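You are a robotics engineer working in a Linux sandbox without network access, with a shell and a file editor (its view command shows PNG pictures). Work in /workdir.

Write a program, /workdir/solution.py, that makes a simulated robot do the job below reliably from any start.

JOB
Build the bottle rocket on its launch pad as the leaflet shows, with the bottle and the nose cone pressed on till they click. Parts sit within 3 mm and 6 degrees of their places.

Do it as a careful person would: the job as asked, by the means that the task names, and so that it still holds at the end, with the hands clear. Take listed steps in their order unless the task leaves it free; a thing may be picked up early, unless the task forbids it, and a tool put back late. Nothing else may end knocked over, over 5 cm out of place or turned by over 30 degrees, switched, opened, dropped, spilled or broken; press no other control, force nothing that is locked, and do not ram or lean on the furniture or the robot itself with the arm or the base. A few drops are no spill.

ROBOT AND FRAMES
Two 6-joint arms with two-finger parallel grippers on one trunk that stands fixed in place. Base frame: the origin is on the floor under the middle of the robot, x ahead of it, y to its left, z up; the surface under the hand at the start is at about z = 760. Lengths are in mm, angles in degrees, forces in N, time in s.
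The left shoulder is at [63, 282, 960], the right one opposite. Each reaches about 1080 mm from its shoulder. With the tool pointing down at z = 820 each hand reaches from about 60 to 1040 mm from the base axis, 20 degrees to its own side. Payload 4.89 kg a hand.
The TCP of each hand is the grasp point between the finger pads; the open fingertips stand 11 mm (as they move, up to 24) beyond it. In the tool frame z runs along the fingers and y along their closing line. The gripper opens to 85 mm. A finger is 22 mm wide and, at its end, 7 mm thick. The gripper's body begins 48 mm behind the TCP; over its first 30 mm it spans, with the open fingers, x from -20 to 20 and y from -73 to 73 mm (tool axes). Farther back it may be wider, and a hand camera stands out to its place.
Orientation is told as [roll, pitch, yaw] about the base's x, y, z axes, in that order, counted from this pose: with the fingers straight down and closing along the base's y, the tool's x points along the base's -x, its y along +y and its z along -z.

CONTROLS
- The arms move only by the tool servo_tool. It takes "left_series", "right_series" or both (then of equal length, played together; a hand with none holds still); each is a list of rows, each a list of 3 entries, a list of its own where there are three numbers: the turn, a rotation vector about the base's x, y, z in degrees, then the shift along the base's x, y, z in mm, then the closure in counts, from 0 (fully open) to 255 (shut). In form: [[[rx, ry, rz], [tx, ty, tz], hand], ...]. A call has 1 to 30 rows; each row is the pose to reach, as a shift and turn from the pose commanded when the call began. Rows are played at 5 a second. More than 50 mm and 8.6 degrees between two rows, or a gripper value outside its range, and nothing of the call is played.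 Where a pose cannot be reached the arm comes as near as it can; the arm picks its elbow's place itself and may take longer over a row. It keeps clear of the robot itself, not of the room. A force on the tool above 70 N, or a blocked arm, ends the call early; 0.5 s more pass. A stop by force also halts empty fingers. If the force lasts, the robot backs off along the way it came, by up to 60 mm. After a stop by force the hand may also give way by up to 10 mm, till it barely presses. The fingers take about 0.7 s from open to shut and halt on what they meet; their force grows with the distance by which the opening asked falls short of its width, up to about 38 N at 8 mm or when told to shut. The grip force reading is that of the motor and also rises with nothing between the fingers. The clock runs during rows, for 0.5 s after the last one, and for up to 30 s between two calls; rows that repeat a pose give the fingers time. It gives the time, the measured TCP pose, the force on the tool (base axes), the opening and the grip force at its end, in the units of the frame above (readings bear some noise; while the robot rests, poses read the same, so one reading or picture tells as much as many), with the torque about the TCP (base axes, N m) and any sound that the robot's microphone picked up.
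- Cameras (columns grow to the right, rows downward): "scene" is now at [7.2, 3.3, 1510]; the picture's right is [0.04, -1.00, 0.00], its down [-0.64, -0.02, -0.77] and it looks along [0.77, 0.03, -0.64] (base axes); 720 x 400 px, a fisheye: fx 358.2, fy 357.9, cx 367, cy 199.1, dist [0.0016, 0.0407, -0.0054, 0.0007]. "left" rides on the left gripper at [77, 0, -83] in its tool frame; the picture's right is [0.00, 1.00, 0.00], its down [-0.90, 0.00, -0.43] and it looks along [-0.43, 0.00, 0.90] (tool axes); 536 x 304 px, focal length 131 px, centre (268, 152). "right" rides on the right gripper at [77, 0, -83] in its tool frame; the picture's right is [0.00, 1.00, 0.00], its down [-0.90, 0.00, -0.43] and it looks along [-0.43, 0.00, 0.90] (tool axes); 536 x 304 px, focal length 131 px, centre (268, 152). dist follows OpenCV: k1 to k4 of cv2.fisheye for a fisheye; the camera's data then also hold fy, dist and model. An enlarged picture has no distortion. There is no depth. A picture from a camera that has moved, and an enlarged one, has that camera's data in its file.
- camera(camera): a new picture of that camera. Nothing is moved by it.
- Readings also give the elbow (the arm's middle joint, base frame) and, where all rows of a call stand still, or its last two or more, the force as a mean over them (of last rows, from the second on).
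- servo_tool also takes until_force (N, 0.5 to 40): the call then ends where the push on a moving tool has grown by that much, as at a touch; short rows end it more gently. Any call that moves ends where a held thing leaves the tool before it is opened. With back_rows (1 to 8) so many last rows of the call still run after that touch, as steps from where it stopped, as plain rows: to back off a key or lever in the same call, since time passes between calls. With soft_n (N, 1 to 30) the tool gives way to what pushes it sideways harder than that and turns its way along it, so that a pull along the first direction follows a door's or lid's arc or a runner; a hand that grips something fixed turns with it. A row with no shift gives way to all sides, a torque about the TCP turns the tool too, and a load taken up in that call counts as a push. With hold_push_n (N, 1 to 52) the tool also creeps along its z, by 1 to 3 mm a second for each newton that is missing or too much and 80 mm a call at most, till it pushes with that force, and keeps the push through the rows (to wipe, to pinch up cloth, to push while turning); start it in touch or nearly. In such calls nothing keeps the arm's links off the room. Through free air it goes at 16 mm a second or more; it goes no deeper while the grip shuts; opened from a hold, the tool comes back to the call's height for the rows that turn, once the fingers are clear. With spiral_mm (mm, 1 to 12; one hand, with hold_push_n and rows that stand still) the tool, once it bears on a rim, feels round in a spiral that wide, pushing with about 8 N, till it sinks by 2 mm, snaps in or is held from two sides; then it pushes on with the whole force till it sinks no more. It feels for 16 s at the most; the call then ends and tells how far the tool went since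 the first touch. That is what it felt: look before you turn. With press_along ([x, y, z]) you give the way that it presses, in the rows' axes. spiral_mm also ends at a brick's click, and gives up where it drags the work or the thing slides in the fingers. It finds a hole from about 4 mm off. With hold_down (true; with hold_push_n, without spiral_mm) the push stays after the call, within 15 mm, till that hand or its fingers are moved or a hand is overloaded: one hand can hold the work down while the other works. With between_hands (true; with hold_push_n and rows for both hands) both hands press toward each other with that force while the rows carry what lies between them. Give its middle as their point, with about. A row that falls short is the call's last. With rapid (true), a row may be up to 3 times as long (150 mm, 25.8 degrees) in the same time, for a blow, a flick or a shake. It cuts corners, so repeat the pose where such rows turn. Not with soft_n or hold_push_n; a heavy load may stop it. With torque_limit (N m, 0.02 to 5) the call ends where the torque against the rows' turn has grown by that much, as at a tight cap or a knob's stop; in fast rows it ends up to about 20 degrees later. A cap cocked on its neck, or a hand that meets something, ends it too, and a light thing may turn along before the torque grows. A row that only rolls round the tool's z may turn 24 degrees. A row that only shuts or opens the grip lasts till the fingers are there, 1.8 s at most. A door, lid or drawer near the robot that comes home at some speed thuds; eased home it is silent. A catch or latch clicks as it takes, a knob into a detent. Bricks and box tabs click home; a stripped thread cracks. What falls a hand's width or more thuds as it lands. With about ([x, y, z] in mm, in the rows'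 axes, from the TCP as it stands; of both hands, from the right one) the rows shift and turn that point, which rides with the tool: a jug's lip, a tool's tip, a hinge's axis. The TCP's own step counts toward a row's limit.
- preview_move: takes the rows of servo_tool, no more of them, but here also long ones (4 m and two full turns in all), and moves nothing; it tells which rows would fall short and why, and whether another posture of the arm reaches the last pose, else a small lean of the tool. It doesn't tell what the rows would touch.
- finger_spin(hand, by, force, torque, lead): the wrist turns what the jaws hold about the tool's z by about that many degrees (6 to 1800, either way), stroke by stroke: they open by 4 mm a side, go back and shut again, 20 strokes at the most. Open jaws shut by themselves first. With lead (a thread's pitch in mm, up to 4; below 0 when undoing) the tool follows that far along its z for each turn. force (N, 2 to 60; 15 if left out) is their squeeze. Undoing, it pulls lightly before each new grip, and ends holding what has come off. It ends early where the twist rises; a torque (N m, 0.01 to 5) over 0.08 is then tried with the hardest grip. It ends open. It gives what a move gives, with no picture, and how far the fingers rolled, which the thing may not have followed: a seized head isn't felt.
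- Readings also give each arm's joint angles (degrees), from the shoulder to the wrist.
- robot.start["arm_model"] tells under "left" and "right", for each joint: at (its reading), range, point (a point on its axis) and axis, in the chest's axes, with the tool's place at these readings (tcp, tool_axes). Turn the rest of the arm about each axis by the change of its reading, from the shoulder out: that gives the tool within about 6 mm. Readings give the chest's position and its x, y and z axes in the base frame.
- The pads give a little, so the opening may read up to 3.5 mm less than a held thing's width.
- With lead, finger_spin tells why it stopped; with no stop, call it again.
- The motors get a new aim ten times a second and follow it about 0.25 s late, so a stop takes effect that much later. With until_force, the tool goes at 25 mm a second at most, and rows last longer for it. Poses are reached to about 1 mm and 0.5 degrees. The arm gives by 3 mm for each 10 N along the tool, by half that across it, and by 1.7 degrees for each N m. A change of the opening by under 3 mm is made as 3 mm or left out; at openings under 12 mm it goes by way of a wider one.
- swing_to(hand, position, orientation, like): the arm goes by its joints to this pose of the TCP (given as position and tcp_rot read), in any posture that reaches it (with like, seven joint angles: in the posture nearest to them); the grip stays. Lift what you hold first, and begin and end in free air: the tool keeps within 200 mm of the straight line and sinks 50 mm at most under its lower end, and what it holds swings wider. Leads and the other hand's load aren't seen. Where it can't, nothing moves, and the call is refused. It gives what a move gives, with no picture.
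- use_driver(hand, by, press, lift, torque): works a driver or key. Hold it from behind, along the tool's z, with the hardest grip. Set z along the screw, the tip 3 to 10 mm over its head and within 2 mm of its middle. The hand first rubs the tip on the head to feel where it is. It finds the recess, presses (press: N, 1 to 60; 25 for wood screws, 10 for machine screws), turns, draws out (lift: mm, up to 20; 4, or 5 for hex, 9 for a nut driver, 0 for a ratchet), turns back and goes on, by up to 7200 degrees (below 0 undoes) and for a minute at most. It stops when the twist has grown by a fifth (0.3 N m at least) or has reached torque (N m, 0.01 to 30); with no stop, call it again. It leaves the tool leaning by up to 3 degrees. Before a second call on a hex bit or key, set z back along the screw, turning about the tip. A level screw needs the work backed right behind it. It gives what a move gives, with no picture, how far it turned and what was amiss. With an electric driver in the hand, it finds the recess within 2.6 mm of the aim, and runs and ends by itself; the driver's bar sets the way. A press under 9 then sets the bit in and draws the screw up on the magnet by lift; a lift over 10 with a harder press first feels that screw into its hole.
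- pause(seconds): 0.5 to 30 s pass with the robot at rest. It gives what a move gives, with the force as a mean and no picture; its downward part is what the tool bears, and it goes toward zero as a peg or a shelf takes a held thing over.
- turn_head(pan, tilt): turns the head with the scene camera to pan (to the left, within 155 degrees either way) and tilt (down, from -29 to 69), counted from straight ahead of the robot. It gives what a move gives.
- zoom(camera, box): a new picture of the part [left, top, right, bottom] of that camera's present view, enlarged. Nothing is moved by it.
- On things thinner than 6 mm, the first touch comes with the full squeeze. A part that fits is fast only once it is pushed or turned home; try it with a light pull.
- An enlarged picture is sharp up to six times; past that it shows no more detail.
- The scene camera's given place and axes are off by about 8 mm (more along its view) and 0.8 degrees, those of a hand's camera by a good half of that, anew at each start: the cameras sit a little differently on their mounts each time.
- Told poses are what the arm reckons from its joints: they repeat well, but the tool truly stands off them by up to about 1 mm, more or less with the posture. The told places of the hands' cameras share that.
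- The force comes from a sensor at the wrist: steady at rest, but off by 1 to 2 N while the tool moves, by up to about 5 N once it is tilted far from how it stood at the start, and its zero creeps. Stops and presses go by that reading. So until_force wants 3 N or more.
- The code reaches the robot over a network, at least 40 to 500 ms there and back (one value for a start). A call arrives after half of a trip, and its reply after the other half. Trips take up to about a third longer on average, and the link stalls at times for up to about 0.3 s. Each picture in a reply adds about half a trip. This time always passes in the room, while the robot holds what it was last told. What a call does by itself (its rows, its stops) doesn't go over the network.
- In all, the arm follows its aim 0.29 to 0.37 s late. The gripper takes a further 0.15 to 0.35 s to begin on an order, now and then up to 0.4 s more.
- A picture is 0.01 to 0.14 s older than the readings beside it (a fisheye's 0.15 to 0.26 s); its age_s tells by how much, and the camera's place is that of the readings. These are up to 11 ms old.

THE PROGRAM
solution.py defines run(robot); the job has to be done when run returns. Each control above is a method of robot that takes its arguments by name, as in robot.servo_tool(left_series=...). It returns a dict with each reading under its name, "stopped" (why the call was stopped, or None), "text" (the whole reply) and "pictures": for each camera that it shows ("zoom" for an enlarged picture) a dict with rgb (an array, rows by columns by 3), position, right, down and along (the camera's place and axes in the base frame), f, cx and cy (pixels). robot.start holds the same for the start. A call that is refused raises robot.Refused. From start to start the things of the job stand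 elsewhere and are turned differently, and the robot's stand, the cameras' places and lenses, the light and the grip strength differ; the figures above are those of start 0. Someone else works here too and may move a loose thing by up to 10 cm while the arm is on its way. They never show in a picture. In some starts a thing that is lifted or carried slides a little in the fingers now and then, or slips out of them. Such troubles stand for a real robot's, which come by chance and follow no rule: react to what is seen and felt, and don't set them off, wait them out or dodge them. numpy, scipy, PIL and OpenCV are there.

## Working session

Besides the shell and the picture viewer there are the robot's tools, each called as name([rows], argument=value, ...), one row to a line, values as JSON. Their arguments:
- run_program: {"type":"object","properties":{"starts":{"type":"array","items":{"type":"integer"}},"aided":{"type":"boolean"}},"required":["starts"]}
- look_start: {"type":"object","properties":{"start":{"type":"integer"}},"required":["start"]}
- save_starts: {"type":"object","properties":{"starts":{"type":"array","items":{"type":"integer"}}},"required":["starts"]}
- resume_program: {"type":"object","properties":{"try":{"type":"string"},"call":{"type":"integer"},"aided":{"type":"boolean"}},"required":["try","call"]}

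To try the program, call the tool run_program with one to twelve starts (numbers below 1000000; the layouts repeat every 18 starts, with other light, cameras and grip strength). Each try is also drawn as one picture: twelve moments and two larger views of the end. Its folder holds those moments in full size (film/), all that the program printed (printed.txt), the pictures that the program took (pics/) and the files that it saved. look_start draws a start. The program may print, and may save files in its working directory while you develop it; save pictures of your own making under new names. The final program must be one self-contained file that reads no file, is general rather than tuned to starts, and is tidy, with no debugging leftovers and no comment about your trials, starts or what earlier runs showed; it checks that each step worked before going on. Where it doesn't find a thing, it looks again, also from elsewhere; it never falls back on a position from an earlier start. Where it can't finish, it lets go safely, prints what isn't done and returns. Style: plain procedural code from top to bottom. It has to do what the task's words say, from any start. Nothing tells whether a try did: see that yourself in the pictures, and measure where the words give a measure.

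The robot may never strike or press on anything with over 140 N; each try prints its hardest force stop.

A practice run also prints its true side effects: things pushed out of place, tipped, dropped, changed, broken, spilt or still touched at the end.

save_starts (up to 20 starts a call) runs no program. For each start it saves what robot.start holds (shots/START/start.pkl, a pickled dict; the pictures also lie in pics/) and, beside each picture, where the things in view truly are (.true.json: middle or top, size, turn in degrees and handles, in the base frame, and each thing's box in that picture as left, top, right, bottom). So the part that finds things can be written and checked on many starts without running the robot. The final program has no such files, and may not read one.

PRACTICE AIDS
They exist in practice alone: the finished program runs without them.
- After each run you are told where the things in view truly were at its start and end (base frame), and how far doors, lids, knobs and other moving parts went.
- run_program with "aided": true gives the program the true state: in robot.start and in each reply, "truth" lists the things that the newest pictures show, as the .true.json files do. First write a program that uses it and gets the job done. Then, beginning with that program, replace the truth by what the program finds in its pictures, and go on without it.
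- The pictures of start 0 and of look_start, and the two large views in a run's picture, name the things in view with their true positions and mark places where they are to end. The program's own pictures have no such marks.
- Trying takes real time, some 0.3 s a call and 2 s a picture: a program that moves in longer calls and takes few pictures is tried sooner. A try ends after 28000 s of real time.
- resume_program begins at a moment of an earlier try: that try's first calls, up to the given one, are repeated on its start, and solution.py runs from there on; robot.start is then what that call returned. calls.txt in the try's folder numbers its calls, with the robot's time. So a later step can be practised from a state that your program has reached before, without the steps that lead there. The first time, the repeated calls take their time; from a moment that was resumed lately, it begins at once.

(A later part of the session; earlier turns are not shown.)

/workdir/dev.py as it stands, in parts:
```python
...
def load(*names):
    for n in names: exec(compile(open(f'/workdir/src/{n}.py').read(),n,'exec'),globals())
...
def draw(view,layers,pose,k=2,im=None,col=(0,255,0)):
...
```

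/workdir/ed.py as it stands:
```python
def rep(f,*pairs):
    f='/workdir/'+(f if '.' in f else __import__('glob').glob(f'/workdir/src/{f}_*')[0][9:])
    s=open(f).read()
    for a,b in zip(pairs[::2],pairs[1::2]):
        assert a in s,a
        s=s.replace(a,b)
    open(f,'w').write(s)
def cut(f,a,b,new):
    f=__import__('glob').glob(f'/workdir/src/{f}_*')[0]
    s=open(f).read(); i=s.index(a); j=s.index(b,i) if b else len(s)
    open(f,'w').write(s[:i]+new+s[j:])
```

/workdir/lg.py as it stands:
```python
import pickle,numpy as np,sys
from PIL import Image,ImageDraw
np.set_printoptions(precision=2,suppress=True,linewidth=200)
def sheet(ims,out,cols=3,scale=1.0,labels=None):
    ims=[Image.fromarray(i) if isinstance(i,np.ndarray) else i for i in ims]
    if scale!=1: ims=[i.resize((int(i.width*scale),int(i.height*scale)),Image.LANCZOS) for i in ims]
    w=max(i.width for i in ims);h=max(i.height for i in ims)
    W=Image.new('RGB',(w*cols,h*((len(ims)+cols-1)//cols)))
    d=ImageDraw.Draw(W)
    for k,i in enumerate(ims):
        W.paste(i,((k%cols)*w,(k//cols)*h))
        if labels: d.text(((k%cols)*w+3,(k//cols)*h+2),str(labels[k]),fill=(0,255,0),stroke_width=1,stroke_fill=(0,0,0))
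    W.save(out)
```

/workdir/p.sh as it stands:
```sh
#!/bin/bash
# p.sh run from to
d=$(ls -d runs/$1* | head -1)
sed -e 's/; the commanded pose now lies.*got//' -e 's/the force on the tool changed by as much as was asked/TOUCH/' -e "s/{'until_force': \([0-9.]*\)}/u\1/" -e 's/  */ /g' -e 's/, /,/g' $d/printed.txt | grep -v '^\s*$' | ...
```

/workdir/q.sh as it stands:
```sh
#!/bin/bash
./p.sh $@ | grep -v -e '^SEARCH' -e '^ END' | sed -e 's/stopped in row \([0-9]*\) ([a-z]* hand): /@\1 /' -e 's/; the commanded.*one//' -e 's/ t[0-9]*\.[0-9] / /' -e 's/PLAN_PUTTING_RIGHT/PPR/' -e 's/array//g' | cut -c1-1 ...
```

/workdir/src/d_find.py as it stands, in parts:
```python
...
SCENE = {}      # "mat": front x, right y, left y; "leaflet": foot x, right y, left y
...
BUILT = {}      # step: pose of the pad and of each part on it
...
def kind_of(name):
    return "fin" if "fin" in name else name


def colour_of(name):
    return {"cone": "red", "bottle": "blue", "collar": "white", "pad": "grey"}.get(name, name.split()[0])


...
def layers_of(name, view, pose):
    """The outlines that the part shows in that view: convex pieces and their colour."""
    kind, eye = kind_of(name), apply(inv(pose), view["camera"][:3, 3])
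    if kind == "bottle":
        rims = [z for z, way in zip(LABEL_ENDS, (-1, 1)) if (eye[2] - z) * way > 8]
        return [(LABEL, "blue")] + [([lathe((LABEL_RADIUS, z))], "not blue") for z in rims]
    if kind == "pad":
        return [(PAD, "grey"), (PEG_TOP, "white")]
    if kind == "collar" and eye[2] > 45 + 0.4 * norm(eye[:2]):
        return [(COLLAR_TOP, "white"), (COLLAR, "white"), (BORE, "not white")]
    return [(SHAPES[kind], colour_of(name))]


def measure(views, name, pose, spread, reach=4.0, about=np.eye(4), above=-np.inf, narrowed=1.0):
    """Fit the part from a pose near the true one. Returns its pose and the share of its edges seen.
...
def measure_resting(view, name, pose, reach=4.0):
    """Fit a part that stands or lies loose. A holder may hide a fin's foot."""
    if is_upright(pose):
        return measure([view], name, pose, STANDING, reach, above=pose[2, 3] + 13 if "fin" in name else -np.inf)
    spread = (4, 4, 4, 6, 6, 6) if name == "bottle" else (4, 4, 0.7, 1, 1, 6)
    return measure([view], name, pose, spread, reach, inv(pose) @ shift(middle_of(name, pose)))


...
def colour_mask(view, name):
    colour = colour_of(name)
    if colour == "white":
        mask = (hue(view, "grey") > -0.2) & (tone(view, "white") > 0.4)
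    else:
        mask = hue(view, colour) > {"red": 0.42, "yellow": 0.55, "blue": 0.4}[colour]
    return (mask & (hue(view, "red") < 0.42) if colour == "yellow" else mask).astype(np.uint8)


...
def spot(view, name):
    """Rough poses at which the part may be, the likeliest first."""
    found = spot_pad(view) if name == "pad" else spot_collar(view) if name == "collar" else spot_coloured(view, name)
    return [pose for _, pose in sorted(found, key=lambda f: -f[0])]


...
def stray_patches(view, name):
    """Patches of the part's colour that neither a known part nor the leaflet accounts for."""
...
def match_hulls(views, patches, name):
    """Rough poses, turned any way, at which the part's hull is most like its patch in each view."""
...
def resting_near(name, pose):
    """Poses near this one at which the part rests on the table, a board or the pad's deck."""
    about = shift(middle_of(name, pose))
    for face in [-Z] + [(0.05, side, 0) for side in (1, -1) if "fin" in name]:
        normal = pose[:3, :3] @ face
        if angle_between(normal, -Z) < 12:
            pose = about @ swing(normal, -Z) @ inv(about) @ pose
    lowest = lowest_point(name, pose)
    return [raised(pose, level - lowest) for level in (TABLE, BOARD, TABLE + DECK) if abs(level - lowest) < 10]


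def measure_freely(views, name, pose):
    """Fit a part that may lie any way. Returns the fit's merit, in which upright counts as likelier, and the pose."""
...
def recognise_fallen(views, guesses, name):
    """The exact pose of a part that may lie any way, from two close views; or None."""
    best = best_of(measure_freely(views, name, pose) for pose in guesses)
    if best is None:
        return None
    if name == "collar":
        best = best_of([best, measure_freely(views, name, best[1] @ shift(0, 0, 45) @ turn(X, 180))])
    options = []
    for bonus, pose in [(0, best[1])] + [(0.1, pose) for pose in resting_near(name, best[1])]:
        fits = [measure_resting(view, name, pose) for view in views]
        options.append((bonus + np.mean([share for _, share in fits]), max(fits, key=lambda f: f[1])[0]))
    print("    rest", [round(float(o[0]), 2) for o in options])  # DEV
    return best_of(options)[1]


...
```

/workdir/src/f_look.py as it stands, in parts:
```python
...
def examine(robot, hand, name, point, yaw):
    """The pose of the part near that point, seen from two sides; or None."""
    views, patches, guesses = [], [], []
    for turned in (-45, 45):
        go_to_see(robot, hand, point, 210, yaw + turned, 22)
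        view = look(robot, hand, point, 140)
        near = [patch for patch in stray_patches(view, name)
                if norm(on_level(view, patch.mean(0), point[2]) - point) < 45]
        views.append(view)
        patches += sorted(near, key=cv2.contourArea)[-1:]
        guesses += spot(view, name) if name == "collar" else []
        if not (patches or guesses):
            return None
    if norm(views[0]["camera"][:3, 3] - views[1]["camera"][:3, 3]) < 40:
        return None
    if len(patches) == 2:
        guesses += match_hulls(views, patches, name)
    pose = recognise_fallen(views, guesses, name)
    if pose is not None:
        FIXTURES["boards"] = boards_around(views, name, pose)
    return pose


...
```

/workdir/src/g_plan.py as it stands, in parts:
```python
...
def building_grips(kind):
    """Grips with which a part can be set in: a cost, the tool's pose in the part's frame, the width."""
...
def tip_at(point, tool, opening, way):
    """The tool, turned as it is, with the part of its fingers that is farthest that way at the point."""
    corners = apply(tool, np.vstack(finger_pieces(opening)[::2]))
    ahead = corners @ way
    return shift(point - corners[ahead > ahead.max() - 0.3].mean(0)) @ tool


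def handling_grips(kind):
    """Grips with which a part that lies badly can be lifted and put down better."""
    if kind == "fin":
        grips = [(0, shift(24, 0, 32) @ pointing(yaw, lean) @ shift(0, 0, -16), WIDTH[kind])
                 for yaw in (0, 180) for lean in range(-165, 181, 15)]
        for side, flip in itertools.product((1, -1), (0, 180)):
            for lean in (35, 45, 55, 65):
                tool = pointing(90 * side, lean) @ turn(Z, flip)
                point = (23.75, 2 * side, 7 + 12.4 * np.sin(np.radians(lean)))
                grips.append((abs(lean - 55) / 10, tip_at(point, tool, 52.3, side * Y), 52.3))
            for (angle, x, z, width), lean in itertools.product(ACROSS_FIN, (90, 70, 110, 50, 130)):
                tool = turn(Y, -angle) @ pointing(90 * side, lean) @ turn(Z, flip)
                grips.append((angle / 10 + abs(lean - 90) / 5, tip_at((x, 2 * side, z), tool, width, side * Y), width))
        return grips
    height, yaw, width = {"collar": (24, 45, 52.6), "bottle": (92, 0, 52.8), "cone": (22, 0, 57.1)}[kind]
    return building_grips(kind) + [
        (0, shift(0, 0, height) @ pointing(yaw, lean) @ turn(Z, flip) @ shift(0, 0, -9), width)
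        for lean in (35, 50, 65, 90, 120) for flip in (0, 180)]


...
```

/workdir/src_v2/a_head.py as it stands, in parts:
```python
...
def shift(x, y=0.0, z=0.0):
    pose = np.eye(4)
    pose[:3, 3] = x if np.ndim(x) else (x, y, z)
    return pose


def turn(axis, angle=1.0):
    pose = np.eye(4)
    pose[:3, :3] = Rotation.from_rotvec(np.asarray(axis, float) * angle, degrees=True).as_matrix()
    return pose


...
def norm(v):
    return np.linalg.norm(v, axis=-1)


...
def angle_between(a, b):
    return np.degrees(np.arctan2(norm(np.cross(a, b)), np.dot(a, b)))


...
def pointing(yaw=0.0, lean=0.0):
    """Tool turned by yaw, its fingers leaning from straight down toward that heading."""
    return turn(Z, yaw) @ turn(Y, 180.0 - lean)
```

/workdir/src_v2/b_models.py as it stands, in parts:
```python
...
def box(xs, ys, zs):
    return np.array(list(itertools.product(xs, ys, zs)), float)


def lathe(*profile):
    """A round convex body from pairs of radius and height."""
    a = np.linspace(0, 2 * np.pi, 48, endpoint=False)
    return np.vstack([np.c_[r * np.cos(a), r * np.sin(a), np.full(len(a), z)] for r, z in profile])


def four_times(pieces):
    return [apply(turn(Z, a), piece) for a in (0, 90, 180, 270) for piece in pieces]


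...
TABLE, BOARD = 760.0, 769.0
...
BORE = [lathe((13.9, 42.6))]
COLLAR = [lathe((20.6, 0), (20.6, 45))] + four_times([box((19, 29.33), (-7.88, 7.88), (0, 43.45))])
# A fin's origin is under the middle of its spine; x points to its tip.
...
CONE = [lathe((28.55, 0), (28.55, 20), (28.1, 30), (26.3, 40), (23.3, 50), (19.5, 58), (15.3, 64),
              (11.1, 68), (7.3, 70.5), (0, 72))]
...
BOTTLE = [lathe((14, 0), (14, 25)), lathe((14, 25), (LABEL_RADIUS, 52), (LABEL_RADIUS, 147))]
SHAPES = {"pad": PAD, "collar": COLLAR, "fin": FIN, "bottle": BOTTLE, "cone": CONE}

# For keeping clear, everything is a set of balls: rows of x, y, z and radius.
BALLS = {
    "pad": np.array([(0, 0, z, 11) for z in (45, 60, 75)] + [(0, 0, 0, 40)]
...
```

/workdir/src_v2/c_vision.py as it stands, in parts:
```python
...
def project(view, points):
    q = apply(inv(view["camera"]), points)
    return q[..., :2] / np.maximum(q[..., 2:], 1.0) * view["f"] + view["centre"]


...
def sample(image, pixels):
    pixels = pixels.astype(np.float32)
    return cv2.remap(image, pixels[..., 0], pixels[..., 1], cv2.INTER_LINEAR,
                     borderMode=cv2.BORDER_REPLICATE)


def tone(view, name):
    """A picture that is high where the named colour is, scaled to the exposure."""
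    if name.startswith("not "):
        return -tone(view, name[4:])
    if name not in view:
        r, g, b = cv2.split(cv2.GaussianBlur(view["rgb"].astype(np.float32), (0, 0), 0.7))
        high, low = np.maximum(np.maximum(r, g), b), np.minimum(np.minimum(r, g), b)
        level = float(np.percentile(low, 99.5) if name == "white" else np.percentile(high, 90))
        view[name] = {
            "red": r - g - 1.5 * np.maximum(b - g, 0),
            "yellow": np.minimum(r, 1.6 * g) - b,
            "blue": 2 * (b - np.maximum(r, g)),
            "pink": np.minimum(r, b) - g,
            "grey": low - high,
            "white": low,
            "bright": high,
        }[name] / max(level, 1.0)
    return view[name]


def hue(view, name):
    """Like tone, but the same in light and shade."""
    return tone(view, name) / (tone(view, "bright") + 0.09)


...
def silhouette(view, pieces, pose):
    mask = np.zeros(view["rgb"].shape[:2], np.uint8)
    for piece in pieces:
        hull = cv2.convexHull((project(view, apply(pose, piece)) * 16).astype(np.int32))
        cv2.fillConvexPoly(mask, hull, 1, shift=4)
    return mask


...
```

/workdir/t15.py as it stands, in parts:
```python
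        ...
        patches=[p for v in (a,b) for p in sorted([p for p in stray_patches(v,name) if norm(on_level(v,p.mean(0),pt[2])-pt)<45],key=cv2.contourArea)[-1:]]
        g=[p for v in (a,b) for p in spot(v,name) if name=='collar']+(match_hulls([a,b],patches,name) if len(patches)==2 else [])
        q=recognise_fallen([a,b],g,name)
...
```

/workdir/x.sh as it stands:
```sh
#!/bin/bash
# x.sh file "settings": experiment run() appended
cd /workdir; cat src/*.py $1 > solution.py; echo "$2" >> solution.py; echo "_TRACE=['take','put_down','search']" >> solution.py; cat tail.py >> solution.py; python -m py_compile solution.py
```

View /workdir/o.png

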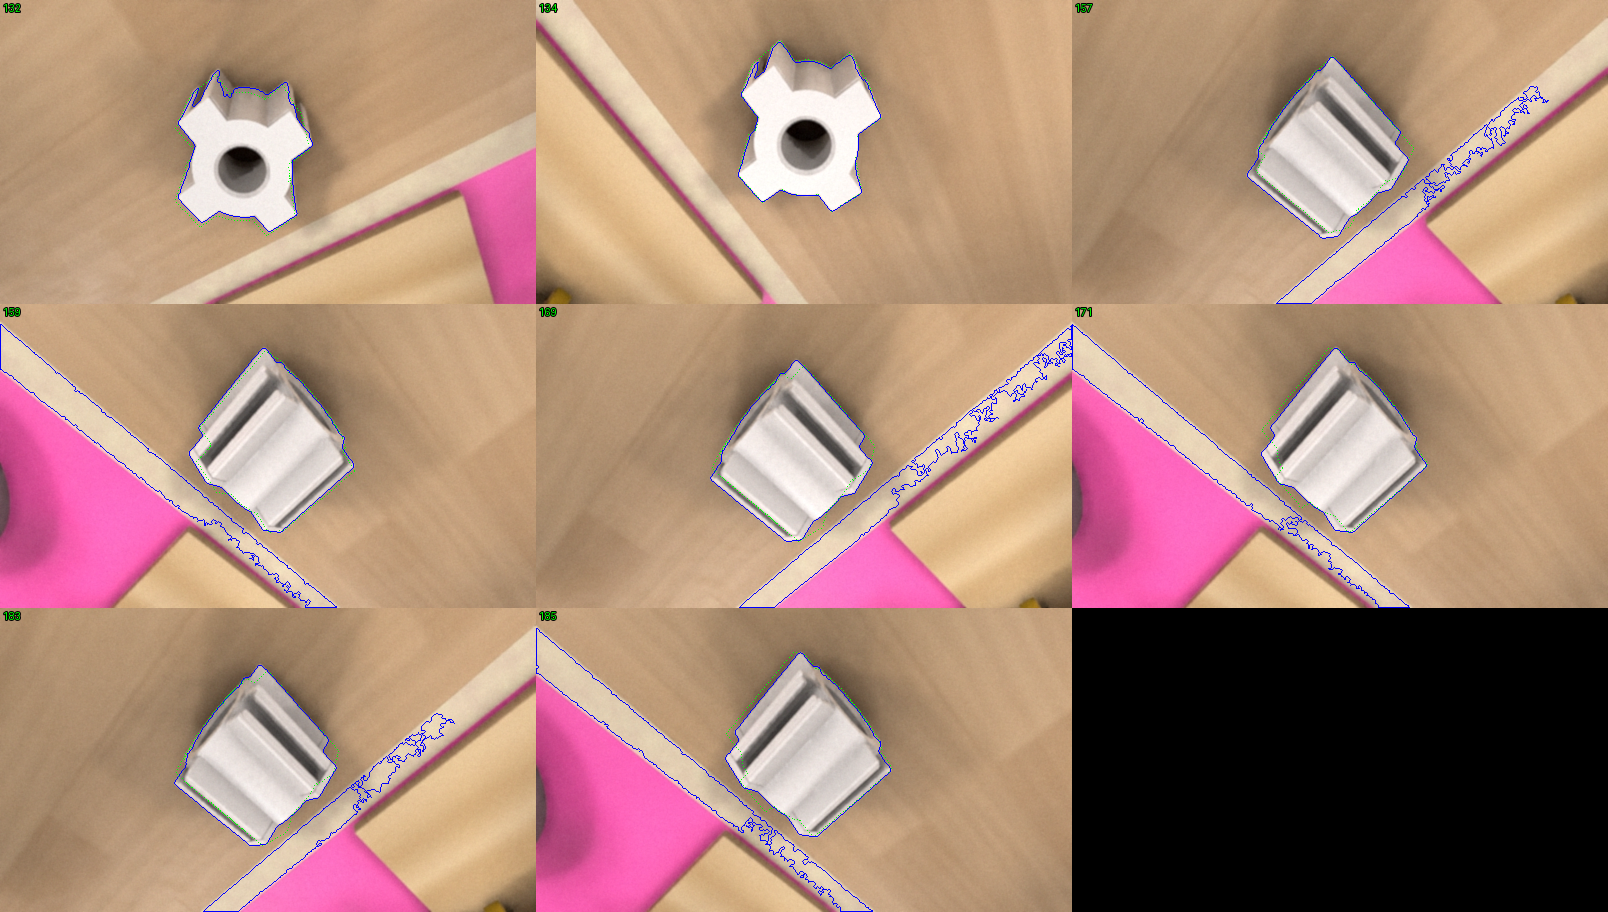

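```bash
cd /workdir; cat > t16.py <<'EOF'
from dev import *
load('d_find'); from dev import *
seen=set()
for d in sorted(glob.glob('runs/01[6-9]*')+glob.glob('runs/02*')):
    s=d.split('start')[1]
    if s in seen or not glob.glob(d+'/log.pkl'): continue
    L=pickle.load(open(d+'/log.pkl','rb')); 
    if 'scene' not in L or not L['scene'].get('mat'): continue
    seen.add(s); SCENE.update(L['scene']); front,right,left=SCENE['mat']; out=[]
    c=[(v,f[2]) for v in L['views'] for f in v['fits'] if f[0]=='collar'][0]
    w=[v for v in L['views'] if v['hand']=='left' and v['n']<c[0]['n'] and v['f']<300][-1]
    for v in (w,c[0]):
        rgb=cv2.GaussianBlur(v['rgb'].astype(np.float32),(0,0),.7); low=rgb.min(2); ref=rgb[low>=np.percentile(low,97)].mean(0)
        q=rgb/ref; n=(q.min(2)-q.max(2))/(q.max(2)+.09); m=cv2.erode(silhouette(v,COLLAR,c[1]),np.ones((3,3)))>0
        px=project(v,box([front-8,front-12],np.linspace(right,left,200),[TABLE])); px=px[((px>0)&(px<(535,303))).all(1)][None]
        if not px.size: continue
        out+=[np.percentile(hue(v,'grey')[m],[15,50]),np.percentile(sample(hue(v,'grey'),px),90).round(2),'|',np.percentile(n[m],[15,50]),np.percentile(sample(n,px),90).round(2),'||']
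    print(s,*out)
EOF
python t16.py
```

```text
1 [-0.25 -0.16] -0.23 | [-0.21 -0.11] -0.18 || [-0.27 -0.16] -0.26 | [-0.15 -0.05] -0.13 ||
2 [-0.27 -0.18] -0.17 | [-0.17 -0.06] -0.04 || [-0.29 -0.18] -0.29 | [-0.14 -0.05] -0.13 ||
10 [-0.17 -0.08] -0.04 | [-0.13 -0.03] -0.02 || [-0.19 -0.08] -0.2 | [-0.12 -0.04] -0.13 ||
3 [-0.14 -0.05] -0.16 | [-0.13 -0.05] -0.15 || [-0.15 -0.06] -0.17 | [-0.11 -0.05] -0.13 ||
5 [-0.24 -0.16] -0.25 | [-0.15 -0.05] -0.14 || [-0.26 -0.15] -0.26 | [-0.11 -0.07] -0.08 ||
9 [-0.14 -0.04] -0.16 | [-0.13 -0.02] -0.14 || [-0.17 -0.03] -0.16 | [-0.15 -0.02] -0.13 ||
11 [-0.18 -0.1 ] -0.22 | [-0.11 -0.02] -0.14 || [-0.21 -0.1 ] -0.21 | [-0.1  -0.06] -0.1 ||
13 [-0.16 -0.08] -0.19 | [-0.12 -0.03] -0.15 || [-0.19 -0.08] -0.19 | [-0.13 -0.04] -0.13 ||
14 [-0.15 -0.05] -0.02 | [-0.14 -0.04] -0.01 || [-0.18 -0.05] -0.17 | [-0.14 -0.05] -0.12 ||
16 [-0.2 -0.1] -0.19 | [-0.18 -0.07] -0.16 || [-0.22 -0.1 ] -0.19 | [-0.15 -0.05] -0.1 ||
17 [-0.22 -0.14] -0.26 | [-0.12 -0.03] -0.2 || [-0.23 -0.14] -0.31 | [-0.1  -0.05] -0.24 ||
6 [-0.16 -0.08] -0.2 | [-0.13 -0.04] -0.16 || [-0.19 -0.08] -0.2 | [-0.13 -0.03] -0.13 ||
```

```bash
cd /workdir; cat > /tmp/e.py <<'EOF'
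from ed import *
rep('c','''        r, g, b = cv2.split(cv2.GaussianBlur(view["rgb"].astype(np.float32), (0, 0), 0.7))
''','''        rgb = cv2.GaussianBlur(view["rgb"].astype(np.float32), (0, 0), 0.7)
        if name == "pale":
            rgb *= 255 / rgb[rgb.min(2) >= np.percentile(rgb.min(2), 97)].mean(0)
        r, g, b = cv2.split(rgb)
''','''            "white": low,
''','''            "white": low,
            "pale": (6 * low - 5 * high) / 3,
''','''if name == "white" else np''','''if name in ("white", "pale") else np''')
rep('d','"collar": "white", "pad"','"collar": "pale", "pad"',
'''    if colour == "white":
        mask = (hue(view, "grey") > -0.2) & (tone(view, "white") > 0.4)
''','''    if colour == "pale":
        mask = (tone(view, "pale") > 0.06) & (tone(view, "white") > 0.4)
''',
'''    for face in [-Z] + [(0.05, side, 0) for side in (1, -1) if "fin" in name]:
''','''    for face in FOOTINGS[kind_of(name)]:
''')
rep('b','''"cone": CONE}
''','''"cone": CONE}
# The ways, in a part's frame, that point down when it rests on a level surface.
FOOTINGS = {"collar": [-Z, Z, *lathe((1, 0))[::6]], "fin": [-Z, (0.05, 1, 0), (0.05, -1, 0)], "cone": [-Z]}
''')
rep('g','''    return building_grips(kind) + [
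        (0, shift(0, 0, height) @ pointing(yaw, lean) @ turn(Z, flip) @ shift(0, 0, -9), width)
        for lean in (35, 50, 65, 90, 120) for flip in (0, 180)]
''','''    grips = building_grips(kind)
    for lean, flip in itertools.product((35, 50, 65, 90, 120), (0, 180)):
        grips.append((0, shift(0, 0, height) @ pointing(yaw, lean) @ turn(Z, flip) @ shift(0, 0, -9), width))
        if kind == "collar":
            grips.append((5, tip_at((-20.5, 0, 22), pointing(0, lean) @ turn(Z, flip), 15.8, X), 15.8))
    return grips
''')
EOF
PYTHONPATH=. python /tmp/e.py; python t15.py 021 collar;  python t15.py 022 collar
```

```text
start14 116 [726.0, 30.0, 787.0] 90 2 (array([-0.17,  0.23, -0.77]), 90, 0.76)
start14 157 [726.0, 30.0, 787.0] 90 2 (array([-0.38,  0.06, -0.69]), 90, 0.64)
start14 195 [726.0, 30.0, 787.0] 90 2 (array([-0.24, -0.07, -0.61]), 90, 0.63)
start14 236 [726.0, 30.0, 787.0] 90 2 (array([-0.06,  0.9 , -0.85]), 89, 0.78)
start14 271 [657.0, 230.0, 782.0] 0 2 (array([1.48, 0.51, 0.46]), 0, 0.63)
start13 35 [741.0, 71.0, 782.0] 0 2 (array([-1.59,  0.15,  0.59]), 0, 0.63)
start13 56 [726.0, 191.0, 791.0] 0 2 (array([-0.74,  0.15,  0.57]), 0, 0.64)
start13 77 [724.0, 209.0, 791.0] 0 2 (array([-0.85,  0.46,  0.57]), 0, 0.62)
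start13 132 [594.0, 212.0, 782.0] 180 2 False
start13 157 [604.0, 111.0, 787.0] 90 2 (array([-1.27,  0.19, -0.08]), 89, 0.67)
start13 169 [604.0, 111.0, 787.0] 90 2 (array([-1.35,  0.24, -0.07]), 89, 0.68)
start13 183 [604.0, 111.0, 787.0] 90 2 (array([-1.38,  0.29, -0.03]), 89, 0.7)
start13 195 [604.0, 111.0, 787.0] 90 2 (array([-1.42,  0.25, -0.12]), 89, 0.67)
start13 207 [604.0, 111.0, 787.0] 90 2 (array([-1.28,  0.23, -0.01]), 89, 0.68)
start13 221 [604.0, 111.0, 787.0] 90 2 (array([-1.52,  0.18, -0.05]), 89, 0.68)
start14 36 [755.0, 111.0, 791.0] 0 2 (array([ 2.16, -0.96,  0.48]), 0, 0.59)
start14 57 [807.0, 149.0, 796.0] 90 2 (array([ 1.42, -1.07, -0.36]), 90, 0.67)
_start6 35 [827.0, 176.0, 791.0] 0 2 (array([ 1.29, -0.97,  0.6 ]), 0, 0.63)
_start6 56 [822.0, 168.0, 791.0] 0 2 (array([ 1.52, -0.84,  0.59]), 0, 0.58)
_start6 77 [825.0, 183.0, 791.0] 0 2 (array([ 0.51, -0.43,  0.58]), 0, 0.63)
_start6 98 [832.0, 130.0, 790.0] 90 2 (array([ 0.8 , -0.93,  0.91]), 90, 0.92)
_start6 109 [832.0, 130.0, 790.0] 90 2 (array([ 0.94, -0.84,  0.9 ]), 90, 0.92)
_start6 119 [832.0, 130.0, 790.0] 90 2 (array([ 0.98, -1.04,  0.88]), 90, 0.93)
_start6 130 [832.0, 130.0, 790.0] 90 2 (array([ 1.01, -0.79,  0.92]), 90, 0.95)
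_start6 140 [832.0, 130.0, 790.0] 90 2 (array([ 0.78, -0.87,  1.06]), 90, 0.88)
_start6 151 [832.0, 130.0, 790.0] 90 2 (array([ 1.09, -0.1 ,  0.44]), 90, 0.75)
_start6 161 [832.0, 130.0, 790.0] 90 2 (array([ 0.9 , -0.94,  0.9 ]), 90, 0.95)
```

```bash
cd /workdir; cat > /tmp/e.py <<'EOF'
from ed import *
rep('b','''COLLAR = [lathe''','''COLLAR_FOOT = [lathe((20.6, 0))] + four_times([box((19, 29.33), (-7.88, 7.88), (0,))])
PEG_HOLE = [lathe((10.7, 0))]
COLLAR = [lathe''')
rep('d','''    return [(SHAPES[kind], colour_of(name))]
''','''    if kind == "collar" and eye[2] < -0.8 * norm(eye[:2]):
        return [(COLLAR_FOOT, "white"), (COLLAR, "white"), (PEG_HOLE, "not white")]
    return [(SHAPES[kind], colour_of(name))]
''')
EOF
PYTHONPATH=. python /tmp/e.py; python t15.py 022_start13 collar 0 140; grep -h -B0 'see#' runs/019*/printed.txt | awk '{for(i=1;i<=NF;i++) if($i=="share") print $2, $(i+1)}' | sort | awk '{a[$1]=a[$1]" "$2} END{for(k in a) print k, substr(a[k],1,90)}'
```

```text
start13 35 [741.0, 71.0, 782.0] 0 2 (array([-1.59,  0.15,  0.59]), 0, 0.63)
start13 56 [726.0, 191.0, 791.0] 0 2 (array([-0.74,  0.15,  0.57]), 0, 0.64)
start13 77 [724.0, 209.0, 791.0] 0 2 (array([-0.85,  0.46,  0.57]), 0, 0.62)
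start13 132 [594.0, 212.0, 782.0] 180 2 False
pad  0.82 0.82 0.83 0.83 0.83 0.88 0.89 0.89 0.89 0.90 0.91 0.91 0.92 0.92 0.94 0.94 0.94 0.95
red  0.69 0.92 0.95 0.95 0.96 0.97 0.97 0.97 0.98 0.98 0.98 1.00 1.00 1.00 1.00 1.00 1.00 1.00
yellow  0.85 0.94 0.94 0.96 0.96 0.97 0.97 0.97 0.98 0.98 0.98 0.99 1.00 1.00 1.00 1.00 1.00 1.00
cone  0.63 0.65 0.72 0.75 0.77 0.79 0.98 0.99 0.99 0.99 0.99 0.99
bottle  0.73 0.73 0.73 0.73 0.74 0.74 0.74 0.74 0.74 0.74 0.75 0.75 0.75 0.75 0.75 0.75 0.75 0.75
collar  0.00 0.00 0.12 0.12 0.40 0.40 0.43 0.43 0.44 0.44 0.45 0.48 0.48 0.48 0.49 0.50 0.51 0.52
```

```bash
cd /workdir; for r in 019_start1 019_start2 019_start3 019_start9; do ./q.sh "$r" 0 200 | grep -e 'see#.*collar' | awk '{for(i=1;i<=NF;i++) if($i=="share") printf "%s:%s ", substr($1,5), $(i+1)} END{print ""}'; done; cat > /tmp/t.py <<'EOF'
from dev import *
load('d_find','e_arms','f_look','g_plan'); from dev import *
L=pickle.load(open(glob.glob(f'runs/022_start13')[0]+'/log.pkl','rb')); SCENE.update(L['scene']); BUILT['pad']=L['built']['pad']
V=[v for v in L['views'] if v['n'] in (132,134)]; p=[v for v in L['views'] if v['n']==141][0]['fits'][0][2]
print(measure_freely(V,'collar',p))
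ims=[]
for v in V:
    im=draw(v,layers_of('collar',v,p),p,1.5); print(measure([v],'collar',p,[.01]*6,1)[1], measure_resting(v,'collar',p)[1])
    for c in stray_patches(v,'collar'): cv2.polylines(im,[(c*1.5).astype(np.int32)],True,(0,0,255))
    ims.append(im)
P=[max(stray_patches(v,'collar'),key=cv2.contourArea) for v in V]
print([round(angle_between(q[:3,2],Z)) for q in match_hulls(V,P,'collar')])
sheet(ims,'o.png',cols=2,labels=['',''])
EOF
PYTHONPATH=. python /tmp/t.py
```

```text
21:0.82 24:0.70 64:0.76 64:0.76 65:0.94 65:0.94 66:0.84 69:0.94 69:0.94 70:0.80 92:0.76 92:0.77 93:0.90 93:0.90 94:0.81 97:0.89 97:0.89 98:0.77 101:0.90 101:0.90 102:0.76 105:0.89 105:0.89 106:0.79 129:0.67 129:0.67 130:0.92 130:0.92 131:0.72 134:0.92 134:0.92 135:0.63 158:0.58 158:0.58 159:0.90 159:0.90 160:0.68 163:0.90 163:0.91 164:0.61 167:0.90 167:0.90 168:0.62 194:0.43 194:0.43 195:0.00 195:0.00 196:0.45 199:0.64 199:0.64 200:0.44 
20:0.90 23:0.76 59:0.76 59:0.77 60:0.92 60:0.92 61:0.87 64:0.91 64:0.91 65:0.79 87:0.64 87:0.64 88:0.88 88:0.89 89:0.62 92:0.88 92:0.88 93:0.66 116:0.68 116:0.68 117:0.92 117:0.92 118:0.77 121:0.90 121:0.90 122:0.63 145:0.57 145:0.57 146:0.92 146:0.92 147:0.65 150:0.90 150:0.90 151:0.60 176:0.58 176:0.58 177:0.12 177:0.12 178:0.64 181:0.56 181:0.56 182:0.60 185:0.62 185:0.62 186:0.62 
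20:0.84 23:0.79 59:0.76 59:0.76 60:0.94 60:0.94 61:0.82 64:0.94 64:0.94 65:0.79 87:0.75 87:0.75 88:0.91 88:0.91 89:0.80 92:0.88 92:0.89 93:0.78 116:0.65 116:0.66 117:0.91 117:0.91 118:0.71 121:0.90 121:0.90 122:0.62 145:0.54 145:0.54 146:0.88 146:0.88 147:0.59 150:0.87 150:0.87 151:0.57 177:0.58 177:0.57 178:0.64 178:0.64 179:0.66 182:0.52 182:0.56 183:0.59 
20:0.94 23:0.85 36:0.94 39:0.80 75:0.76 75:0.75 76:0.93 76:0.93 77:0.80 80:0.94 80:0.94 81:0.79 103:0.73 103:0.73 104:0.94 104:0.94 105:0.80 108:0.92 108:0.92 109:0.73 132:0.66 132:0.67 133:0.93 133:0.93 134:0.72 137:0.90 137:0.90 138:0.64 161:0.57 161:0.56 162:0.94 162:0.94 163:0.62 166:0.91 166:0.91 167:0.57 192:0.58 192:0.58 193:0.56 193:0.56 194:0.66 197:0.40 197:0.40 198:0.61 Traceback (most recent call last):
  File "/tmp/t.py", line 1, in <module>
    from dev import *
  File "/workdir/dev.py", line 7, in <module>
    load('a_head','b_models','c_vision')
    ~~~~^^^^^^^^^^^^^^^^^^^^^^^^^^^^^^^^
  File "/workdir/dev.py", line 6, in load
    for n in names: exec(compile(open(f'/workdir/src/{n}.py').read(),n,'exec'),globals())
                    ~~~~^^^^^^^^^^^^^^^^^^^^^^^^^^^^^^^^^^^^^^^^^^^^^^^^^^^^^^^^^^^^^^^^^
  File "a_head", line 8, in <module>
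    def mkview(l,mount=None):
    ^^^^^^^^^^
ModuleNotFoundError: No module named 'cv2'
```

View /workdir/o.png

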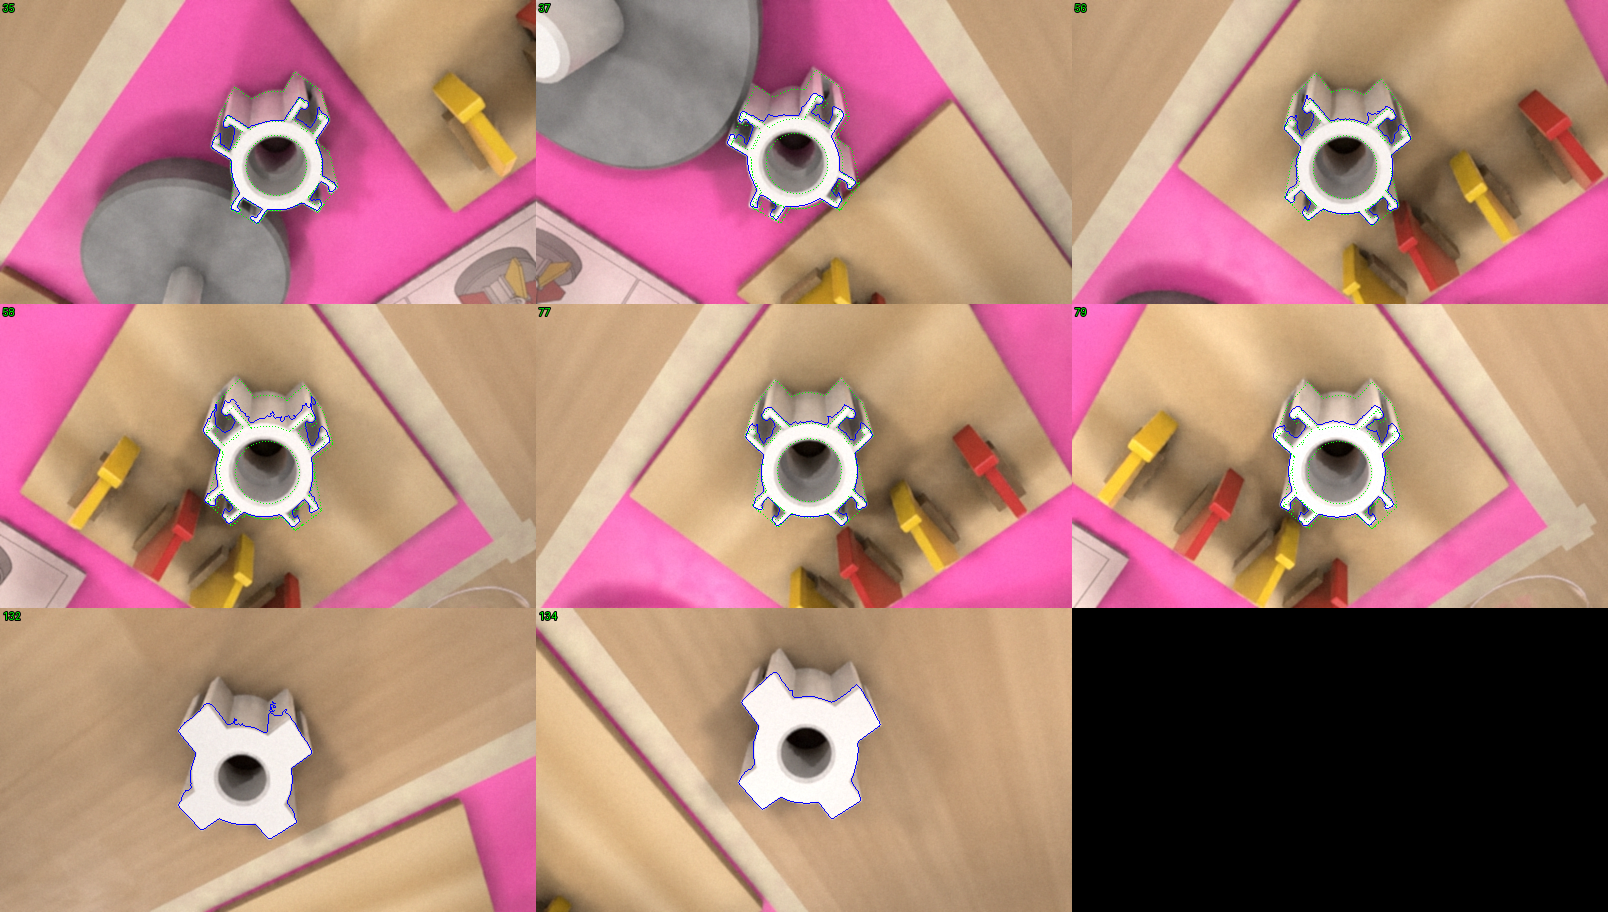

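```bash
cd /workdir; cat > e.sh <<'EOF'
#!/bin/bash
cd /workdir; (echo 'from ed import *'; cat) > _e.py; python _e.py
EOF
chmod +x e.sh; ./e.sh <<'EOF'
rep('b','''PEG_HOLE = [lathe((10.7, 0))]
''','''PEG_HOLE = [lathe((10.7, 0))]
END_FOR_END = shift(0, 0, 45) @ turn(X, 180)
''')
rep('d','best[1] @ shift(0, 0, 45) @ turn(X, 180)','best[1] @ END_FOR_END')
rep('f','''        guesses += spot(view, name) if name == "collar" else []
''','''        if name == "collar":
            guesses += [pose @ flip for pose in spot(view, name) for flip in (np.eye(4), END_FOR_END)]
''')
rep('t15.py',"g=[p for v in (a,b) for p in spot(v,name) if name=='collar']","g=[p@f for v in (a,b) for p in spot(v,name) if name=='collar' for f in (np.eye(4),END_FOR_END)]")
EOF
python t15.py 022_start13 collar 0 160;  ./x.sh x1.py "TEST='collar'; TRIALS=5; TILT=35; SEED=0"
```

```text
start13 35 [741.0, 71.0, 782.0] 0 2 (array([-1.59,  0.15,  0.59]), 0, 0.63)
start13 56 [726.0, 191.0, 791.0] 0 2 (array([-0.74,  0.15,  0.57]), 0, 0.64)
start13 77 [724.0, 209.0, 791.0] 0 2 (array([-0.85,  0.46,  0.57]), 0, 0.62)
start13 132 [594.0, 212.0, 782.0] 180 2 (array([-1.26, -0.18,  0.83]), 180, 0.52)
start13 157 [604.0, 111.0, 787.0] 90 2 (array([-1.27,  0.19, -0.08]), 89, 0.67)
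```

run_program(starts=[13,14,6], aided=true)

```text
start 13: the program ran to its end; ended at 693 s after 297 calls; force stops 0; side effects: rocket collar is still touched; picture: runs/023_start13/film.png
truly, at the start (base frame, mm): launch pad middle [757.0, -19.0, 802.0], turned -101.0 degrees; fin collar middle [717.0, 205.0, 791.0], turned -90.0 degrees; rocket fin middle [802.0, 265.0, 800.0], turned 0.0 degrees; rocket fin middle [802.0, 225.0, 800.0], turned 0.0 degrees; rocket fin middle [802.0, 185.0, 800.0], turned 0.0 degrees; rocket fin middle [802.0, 145.0, 800.0], turned 0.0 degrees; rocket bottle middle [835.0, -206.0, 794.0], turned 32.0 degrees; nose cone middle [728.0, -167.0, 805.0], turned -90.0 degrees; short bottle sleeve middle [725.0, 405.0, 804.0], turned -90.0 degrees; rocket second parts board middle [760.0, -205.0, 772.0], turned -90.0 degrees; rocket first parts board middle [760.0, 205.0, 770.0], turned -90.0 degrees; glue gun switch middle [765.0, -416.0, 846.0], turned to -12.0 degrees (shut -12.0, open 12.0); tall bottle sleeve middle [725.0, 535.0, 817.0], turned -90.0 degrees; plain bank tube middle [855.0, 410.0, 810.0], turned -90.0 degrees; hot glue stick middle [765.0, -486.0, 865.0], turned 0.0 degrees; hot glue gun middle [765.0, -446.0, 815.0], turned 90.0 degrees
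truly, at the end (base frame, mm): launch pad middle [757.0, -19.0, 802.0], turned -101.0 degrees; fin collar middle [589.0, 103.0, 842.0], turned -174.0 degrees; rocket fin middle [802.0, 265.0, 800.0], turned 0.0 degrees; rocket fin middle [802.0, 225.0, 800.0], turned 0.0 degrees; rocket fin middle [802.0, 185.0, 800.0], turned 0.0 degrees; rocket fin middle [802.0, 145.0, 800.0], turned 0.0 degrees; rocket bottle middle [835.0, -206.0, 794.0], turned 32.0 degrees; nose cone middle [728.0, -167.0, 805.0], turned -90.0 degrees; rocket first parts board middle [760.0, 205.0, 770.0], turned -90.0 degrees; glue gun switch middle [765.0, -416.0, 846.0], turned to -12.0 degrees (shut -12.0, open 12.0); hot glue gun middle [765.0, -446.0, 815.0], turned 90.0 degrees; short bottle sleeve middle [725.0, 405.0, 804.0], turned -90.0 degrees; glue gun trigger middle [765.0, -455.0, 804.0], slid to -0.0 (shut 0.0, open 10.0); rocket second parts board middle [760.0, -205.0, 772.0], turned -90.0 degrees; leaflet middle [970.0, -40.0, 893.0], turned -90.0 degrees; plain bank tube middle [855.0, 410.0, 810.0], turned -90.0 degrees
truly, parts that move: glue gun switch turns from -12 (shut) to 12 (open) degrees: -12 at the start, -12 to -12 on the way, -12 at the end; glue gun trigger slides from 0 (shut) to 10 (open) mm: -0 at the start, -0 to -0 on the way, -0 at the end
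 p[588.8, 103.3, 832.1] r[-0.2, 0.0, 6.1] F[-0.7, 0.3, -0.4] w77.2/0  
    see#290 collar [588.1 101.9 760.1  95.8   0. ] moved[-0.5 -1.2  0.1] share 0.91 err[-0.9 -0.1  0.6 -0.2] tilt0
  #291 t681.7 l n2  p[588.1, 101.6, 829.7] r[0.3, -0.1, 6.1] F[-0.2, 0.5, -0.8] w77.2/0  
  #292 t684.3 l n8 {'until_force': 5} p[588.7, 101.5, 795.8] r[-0.1, 0.0, 5.8] F[-1.1, 0.0, -0.2] w77.2/0  
    see#293 collar [589.  102.  760.2  95.8   0. ] moved[0.9 0.1 0.1] share 0.77 err[ 0.   0.   0.7 -0.2] tilt0
  #294 t686.3 l n2 {'until_force': 5} p[588.6, 102.6, 796.8] r[-0.1, 0.0, 5.8] F[-0.8, 0.1, -0.8] w77.2/0  
  #295 t688.9 l n5  p[588.6, 102.5, 796.8] r[-0.1, 0.0, 5.8] F[-0.8, 0.2, -0.6] w58.8/28  
  #296 t691.1 l n6  p[588.7, 102.5, 821.4] r[-0.1, 0.0, 5.8] F[-0.7, 0.4, -1.5] w58.8/28  
  #297 t692.9 l n4  p[588.6, 102.4, 856.4] r[0.0, 0.0, 5.8] F[-0.1, 0.5, -2.3] w58.8/28  
TAKE left collar 58.7 -> True
                                                                                                                                                                                                                                                                                                                                                                                                                                                                                                                                                                                                                                                                                                                                                                                                                                                                                                                                                                                                                                                                                                                                                                                                                                                                                                                                                                                                                                                                                                                                                      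      END ['pad'] 297 [ok1#27] take!#42 [ok3#102] [ok1#123] [ok1#144] take!#205 [ok4#255] [ok1#297]

start 14: the program ran to its end; ended at 935 s after 448 calls; force stops 0; side effects: rocket collar is still touched; picture: runs/023_start14/film.png
truly, at the start (base frame, mm): launch pad middle [772.0, -51.0, 802.0], turned -83.0 degrees; fin collar middle [762.0, 131.0, 791.0], turned 31.0 degrees; rocket fin middle [858.0, 196.0, 800.0], turned -10.0 degrees; rocket fin middle [851.0, 156.0, 800.0], turned -10.0 degrees; rocket fin middle [844.0, 117.0, 800.0], turned -10.0 degrees; rocket fin middle [837.0, 77.0, 800.0], turned -10.0 degrees; rocket bottle middle [859.0, -248.0, 794.0], turned -124.0 degrees; nose cone middle [775.0, -246.0, 805.0], turned -85.0 degrees; short bottle sleeve middle [775.0, 355.0, 804.0], turned -90.0 degrees; rocket first parts board middle [806.0, 144.0, 770.0], turned -100.0 degrees
truly, at the end (base frame, mm): launch pad middle [772.0, -51.0, 802.0], turned -83.0 degrees; fin collar middle [641.0, 251.0, 849.0], turned -146.0 degrees; rocket fin middle [858.0, 196.0, 800.0], turned -10.0 degrees; rocket fin middle [851.0, 157.0, 800.0], turned -11.0 degrees; rocket fin middle [848.0, 116.0, 800.0], turned -9.0 degrees; rocket fin middle [837.0, 77.0, 800.0], turned -10.0 degrees; rocket bottle middle [859.0, -248.0, 794.0], turned -124.0 degrees; nose cone middle [775.0, -246.0, 805.0], turned -85.0 degrees; short bottle sleeve middle [775.0, 355.0, 804.0], turned -90.0 degrees; rocket first parts board middle [806.0, 144.0, 770.0], turned -100.0 degrees; tall bottle sleeve middle [775.0, 485.0, 817.0], turned -90.0 degrees; plain bank tube middle [905.0, 360.0, 810.0], turned -90.0 degrees; glue gun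 switch middle [815.0, -466.0, 846.0], turned to -12.0 degrees (shut -12.0, open 12.0); slotted card lid middle [905.0, 490.0, 767.0], turned -90.0 degrees; rocket second parts board middle [810.0, -281.0, 772.0], turned -85.0 degrees; hot glue stick middle [815.0, -536.0, 865.0], turned 0.0 degrees
truly, parts that move: glue gun switch turns from -12 (shut) to 12 (open) degrees: -12 at the start, -12 to -12 on the way, -12 at the end; glue gun trigger slides from 0 (shut) to 10 (open) mm: -0 at the start, -0 to -0 on the way, -0 at the end
] r[0.0, 55.6, 124.1] F[0.5, 1.2, -2.4] w77.2/0  
    see#441 collar [654.  233.5 788.9 160.7  89.6] moved[-1.4 -0.6 -0.4] share 0.94 err[ 0.5  1.2  0.1 36.7] tilt90
  #442 t925.6 l n2  p[618.1, 286.7, 808.4] r[0.0, 55.6, 124.1] F[0.1, 1.2, -2.0] w77.2/0  
  #443 t927.9 l n8 {'until_force': 5} p[634.6, 263.3, 788.9] r[1.0, 55.8, 124.4] F[0.3, 1.1, -2.6] w77.2/0  
    see#444 collar [654.2 233.1 788.9 157.3  89.4] moved[ 0.2 -0.4 -0.1] share 0.95 err[ 0.7  0.8  0.1 33.3] tilt90
  #445 t929.2 l n2 {'until_force': 5} p[634.3, 263.5, 789.9] r[1.1, 55.1, 124.9] F[0.6, 1.0, -2.5] w77.2/0  
  #446 t931.2 l n5  p[634.3, 263.5, 790.0] r[1.0, 55.1, 124.9] F[0.8, 1.2, -2.4] w59.2/34  
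  #447 t933.1 l n6  p[634.4, 263.4, 815.0] r[1.0, 55.1, 124.9] F[0.6, 1.1, -2.6] w59.2/34  
  #448 t934.6 l n4  p[634.1, 263.5, 849.5] r[1.0, 55.1, 124.9] F[0.4, 1.2, -3.5] w59.2/34  
TAKE left collar 58.7 -> True
                                                                                                                                                                                                                                                                                                                                                                                                                                                                                                                                                                                                                                                                                                                                                                                                                                                                                                                                                                                                                                                                                                                                                                                                                                                                                                                                                                                                                                                                                                                                                            END ['pad'] 448 [ok1#28] [ok1#49] take!#68 take!#147 [ok5#274] [ok1#295] take!#310 [ok3#390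] [ok1#448]

start 6: the program ran to its end; ended at 353 s after 184 calls; force stops 0; side effects: rocket collar is still touched; picture: runs/023_start6/film.png
truly, at the start (base frame, mm): launch pad middle [867.0, 30.0, 802.0], turned -84.0 degrees; fin collar middle [811.0, 176.0, 791.0], turned 139.0 degrees; rocket fin middle [891.0, 301.0, 800.0], turned 1.0 degrees; rocket fin middle [892.0, 262.0, 800.0], turned 1.0 degrees; rocket fin middle [893.0, 222.0, 800.0], turned 1.0 degrees; rocket fin middle [894.0, 182.0, 800.0], turned 1.0 degrees; rocket bottle middle [830.0, -212.0, 794.0], turned 81.0 degrees; nose cone middle [828.0, -117.0, 805.0], turned -90.0 degrees; glue gun switch middle [865.0, -366.0, 846.0], turned to -12.0 degrees (shut -12.0, open 12.0); hot glue stick middle [865.0, -436.0, 865.0], turned 0.0 degrees; hot glue gun middle [865.0, -396.0, 815.0], turned 90.0 degrees; rocket second parts board middle [860.0, -155.0, 772.0], turned -90.0 degrees; hot glue stick middle [977.0, -395.0, 813.0], turned 61.0 degrees; short bottle sleeve middle [825.0, 455.0, 804.0], turned -90.0 degrees; rocket first parts board middle [851.0, 240.0, 770.0], turned -89.0 degrees; hot glue stick middle [995.0, -426.0, 813.0], turned 180.0 degrees
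truly, at the end (base frame, mm): launch pad middle [867.0, 30.0, 802.0], turned -84.0 degrees; fin collar middle [706.0, 120.0, 842.0], turned -2.0 degrees; rocket fin middle [891.0, 301.0, 800.0], turned 1.0 degrees; rocket fin middle [892.0, 262.0, 800.0], turned 1.0 degrees; rocket fin middle [893.0, 222.0, 800.0], turned 1.0 degrees; rocket fin middle [894.0, 182.0, 800.0], turned 1.0 degrees; rocket bottle middle [830.0, -212.0, 794.0], turned 81.0 degrees; nose cone middle [828.0, -117.0, 805.0], turned -90.0 degrees; rocket first parts board middle [851.0, 240.0, 770.0], turned -89.0 degrees; rocket second parts board middle [860.0, -155.0, 772.0], turned -90.0 degrees; short bottle sleeve middle [825.0, 455.0, 804.0], turned -90.0 degrees; leaflet middle [1070.0, 10.0, 893.0], turned -90.0 degrees; glue gun switch middle [865.0, -366.0, 846.0], turned to -12.0 degrees (shut -12.0, open 12.0); hot glue stick middle [865.0, -436.0, 865.0], turned 0.0 degrees; hot glue gun middle [865.0, -396.0, 815.0], turned 90.0 degrees; glue gun trigger middle [865.0, -405.0, 804.0], slid to -0.0 (shut 0.0, open 10.0)
truly, parts that move: glue gun switch turns from -12 (shut) to 12 (open) degrees: -12 at the start, -12 to -12 on the way, -12 at the end; glue gun trigger slides from 0 (shut) to 10 (open) mm: -0 at the start, -0 to -0 on the way, -0 at the end
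697.7, 120.4, 831.3] r[0.0, -11.9, -1.7] F[0.1, -0.5, 0.2] w77.3/0  
    see#177 collar [706.7 120.3 760.2 178.1   0. ] moved[1.5 0.2 0.1] share 0.84 err[1.7 0.3 0.7 0.1] tilt0
  #178 t343.5 l n2  p[700.1, 120.9, 829.1] r[0.0, -12.4, -2.3] F[-0.3, -0.6, 0.1] w77.3/0  
  #179 t345.8 l n8 {'until_force': 5} p[706.7, 120.5, 797.1] r[0.0, -11.9, -1.8] F[-0.1, -0.4, 0.2] w77.3/0  
    see#180 collar [706.9 120.1 760.4 178.    0. ] moved[ 0.2 -0.2  0.2] share 0.70 err[ 1.9  0.1  0.9 -0. ] tilt0
  #181 t347.0 l n2 {'until_force': 5} p[706.3, 119.4, 796.0] r[0.1, -11.9, -1.8] F[0.1, 0.1, 0.4] w77.3/0  
  #182 t349.3 l n5  p[706.3, 119.4, 796.0] r[0.0, -11.9, -1.8] F[0.1, -0.1, 0.3] w58.8/31  
  #183 t351.2 l n6  p[706.9, 119.4, 820.8] r[0.1, -11.8, -1.8] F[0.1, -0.2, -0.5] w58.8/31  
  #184 t352.7 l n4  p[707.2, 119.6, 855.9] r[0.1, -11.9, -1.8] F[0.0, -0.6, -0.9] w58.8/31  
TAKE left collar 58.7 -> True
                                                                                                                                                                                                                                                                                                                                                                                                                                                                                                                                                                                                                                                                                                                                                                                                                                                                                                                                                                                                                                                                                                                                                                                                                                                                                                                                                                                                                                                                                                                                                  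          END ['pad'] 184 [ok1#27] [ok1#48] [ok1#69] [ok1#90] thud#92 take!#105 [ok3#156] [ok1#184]
```

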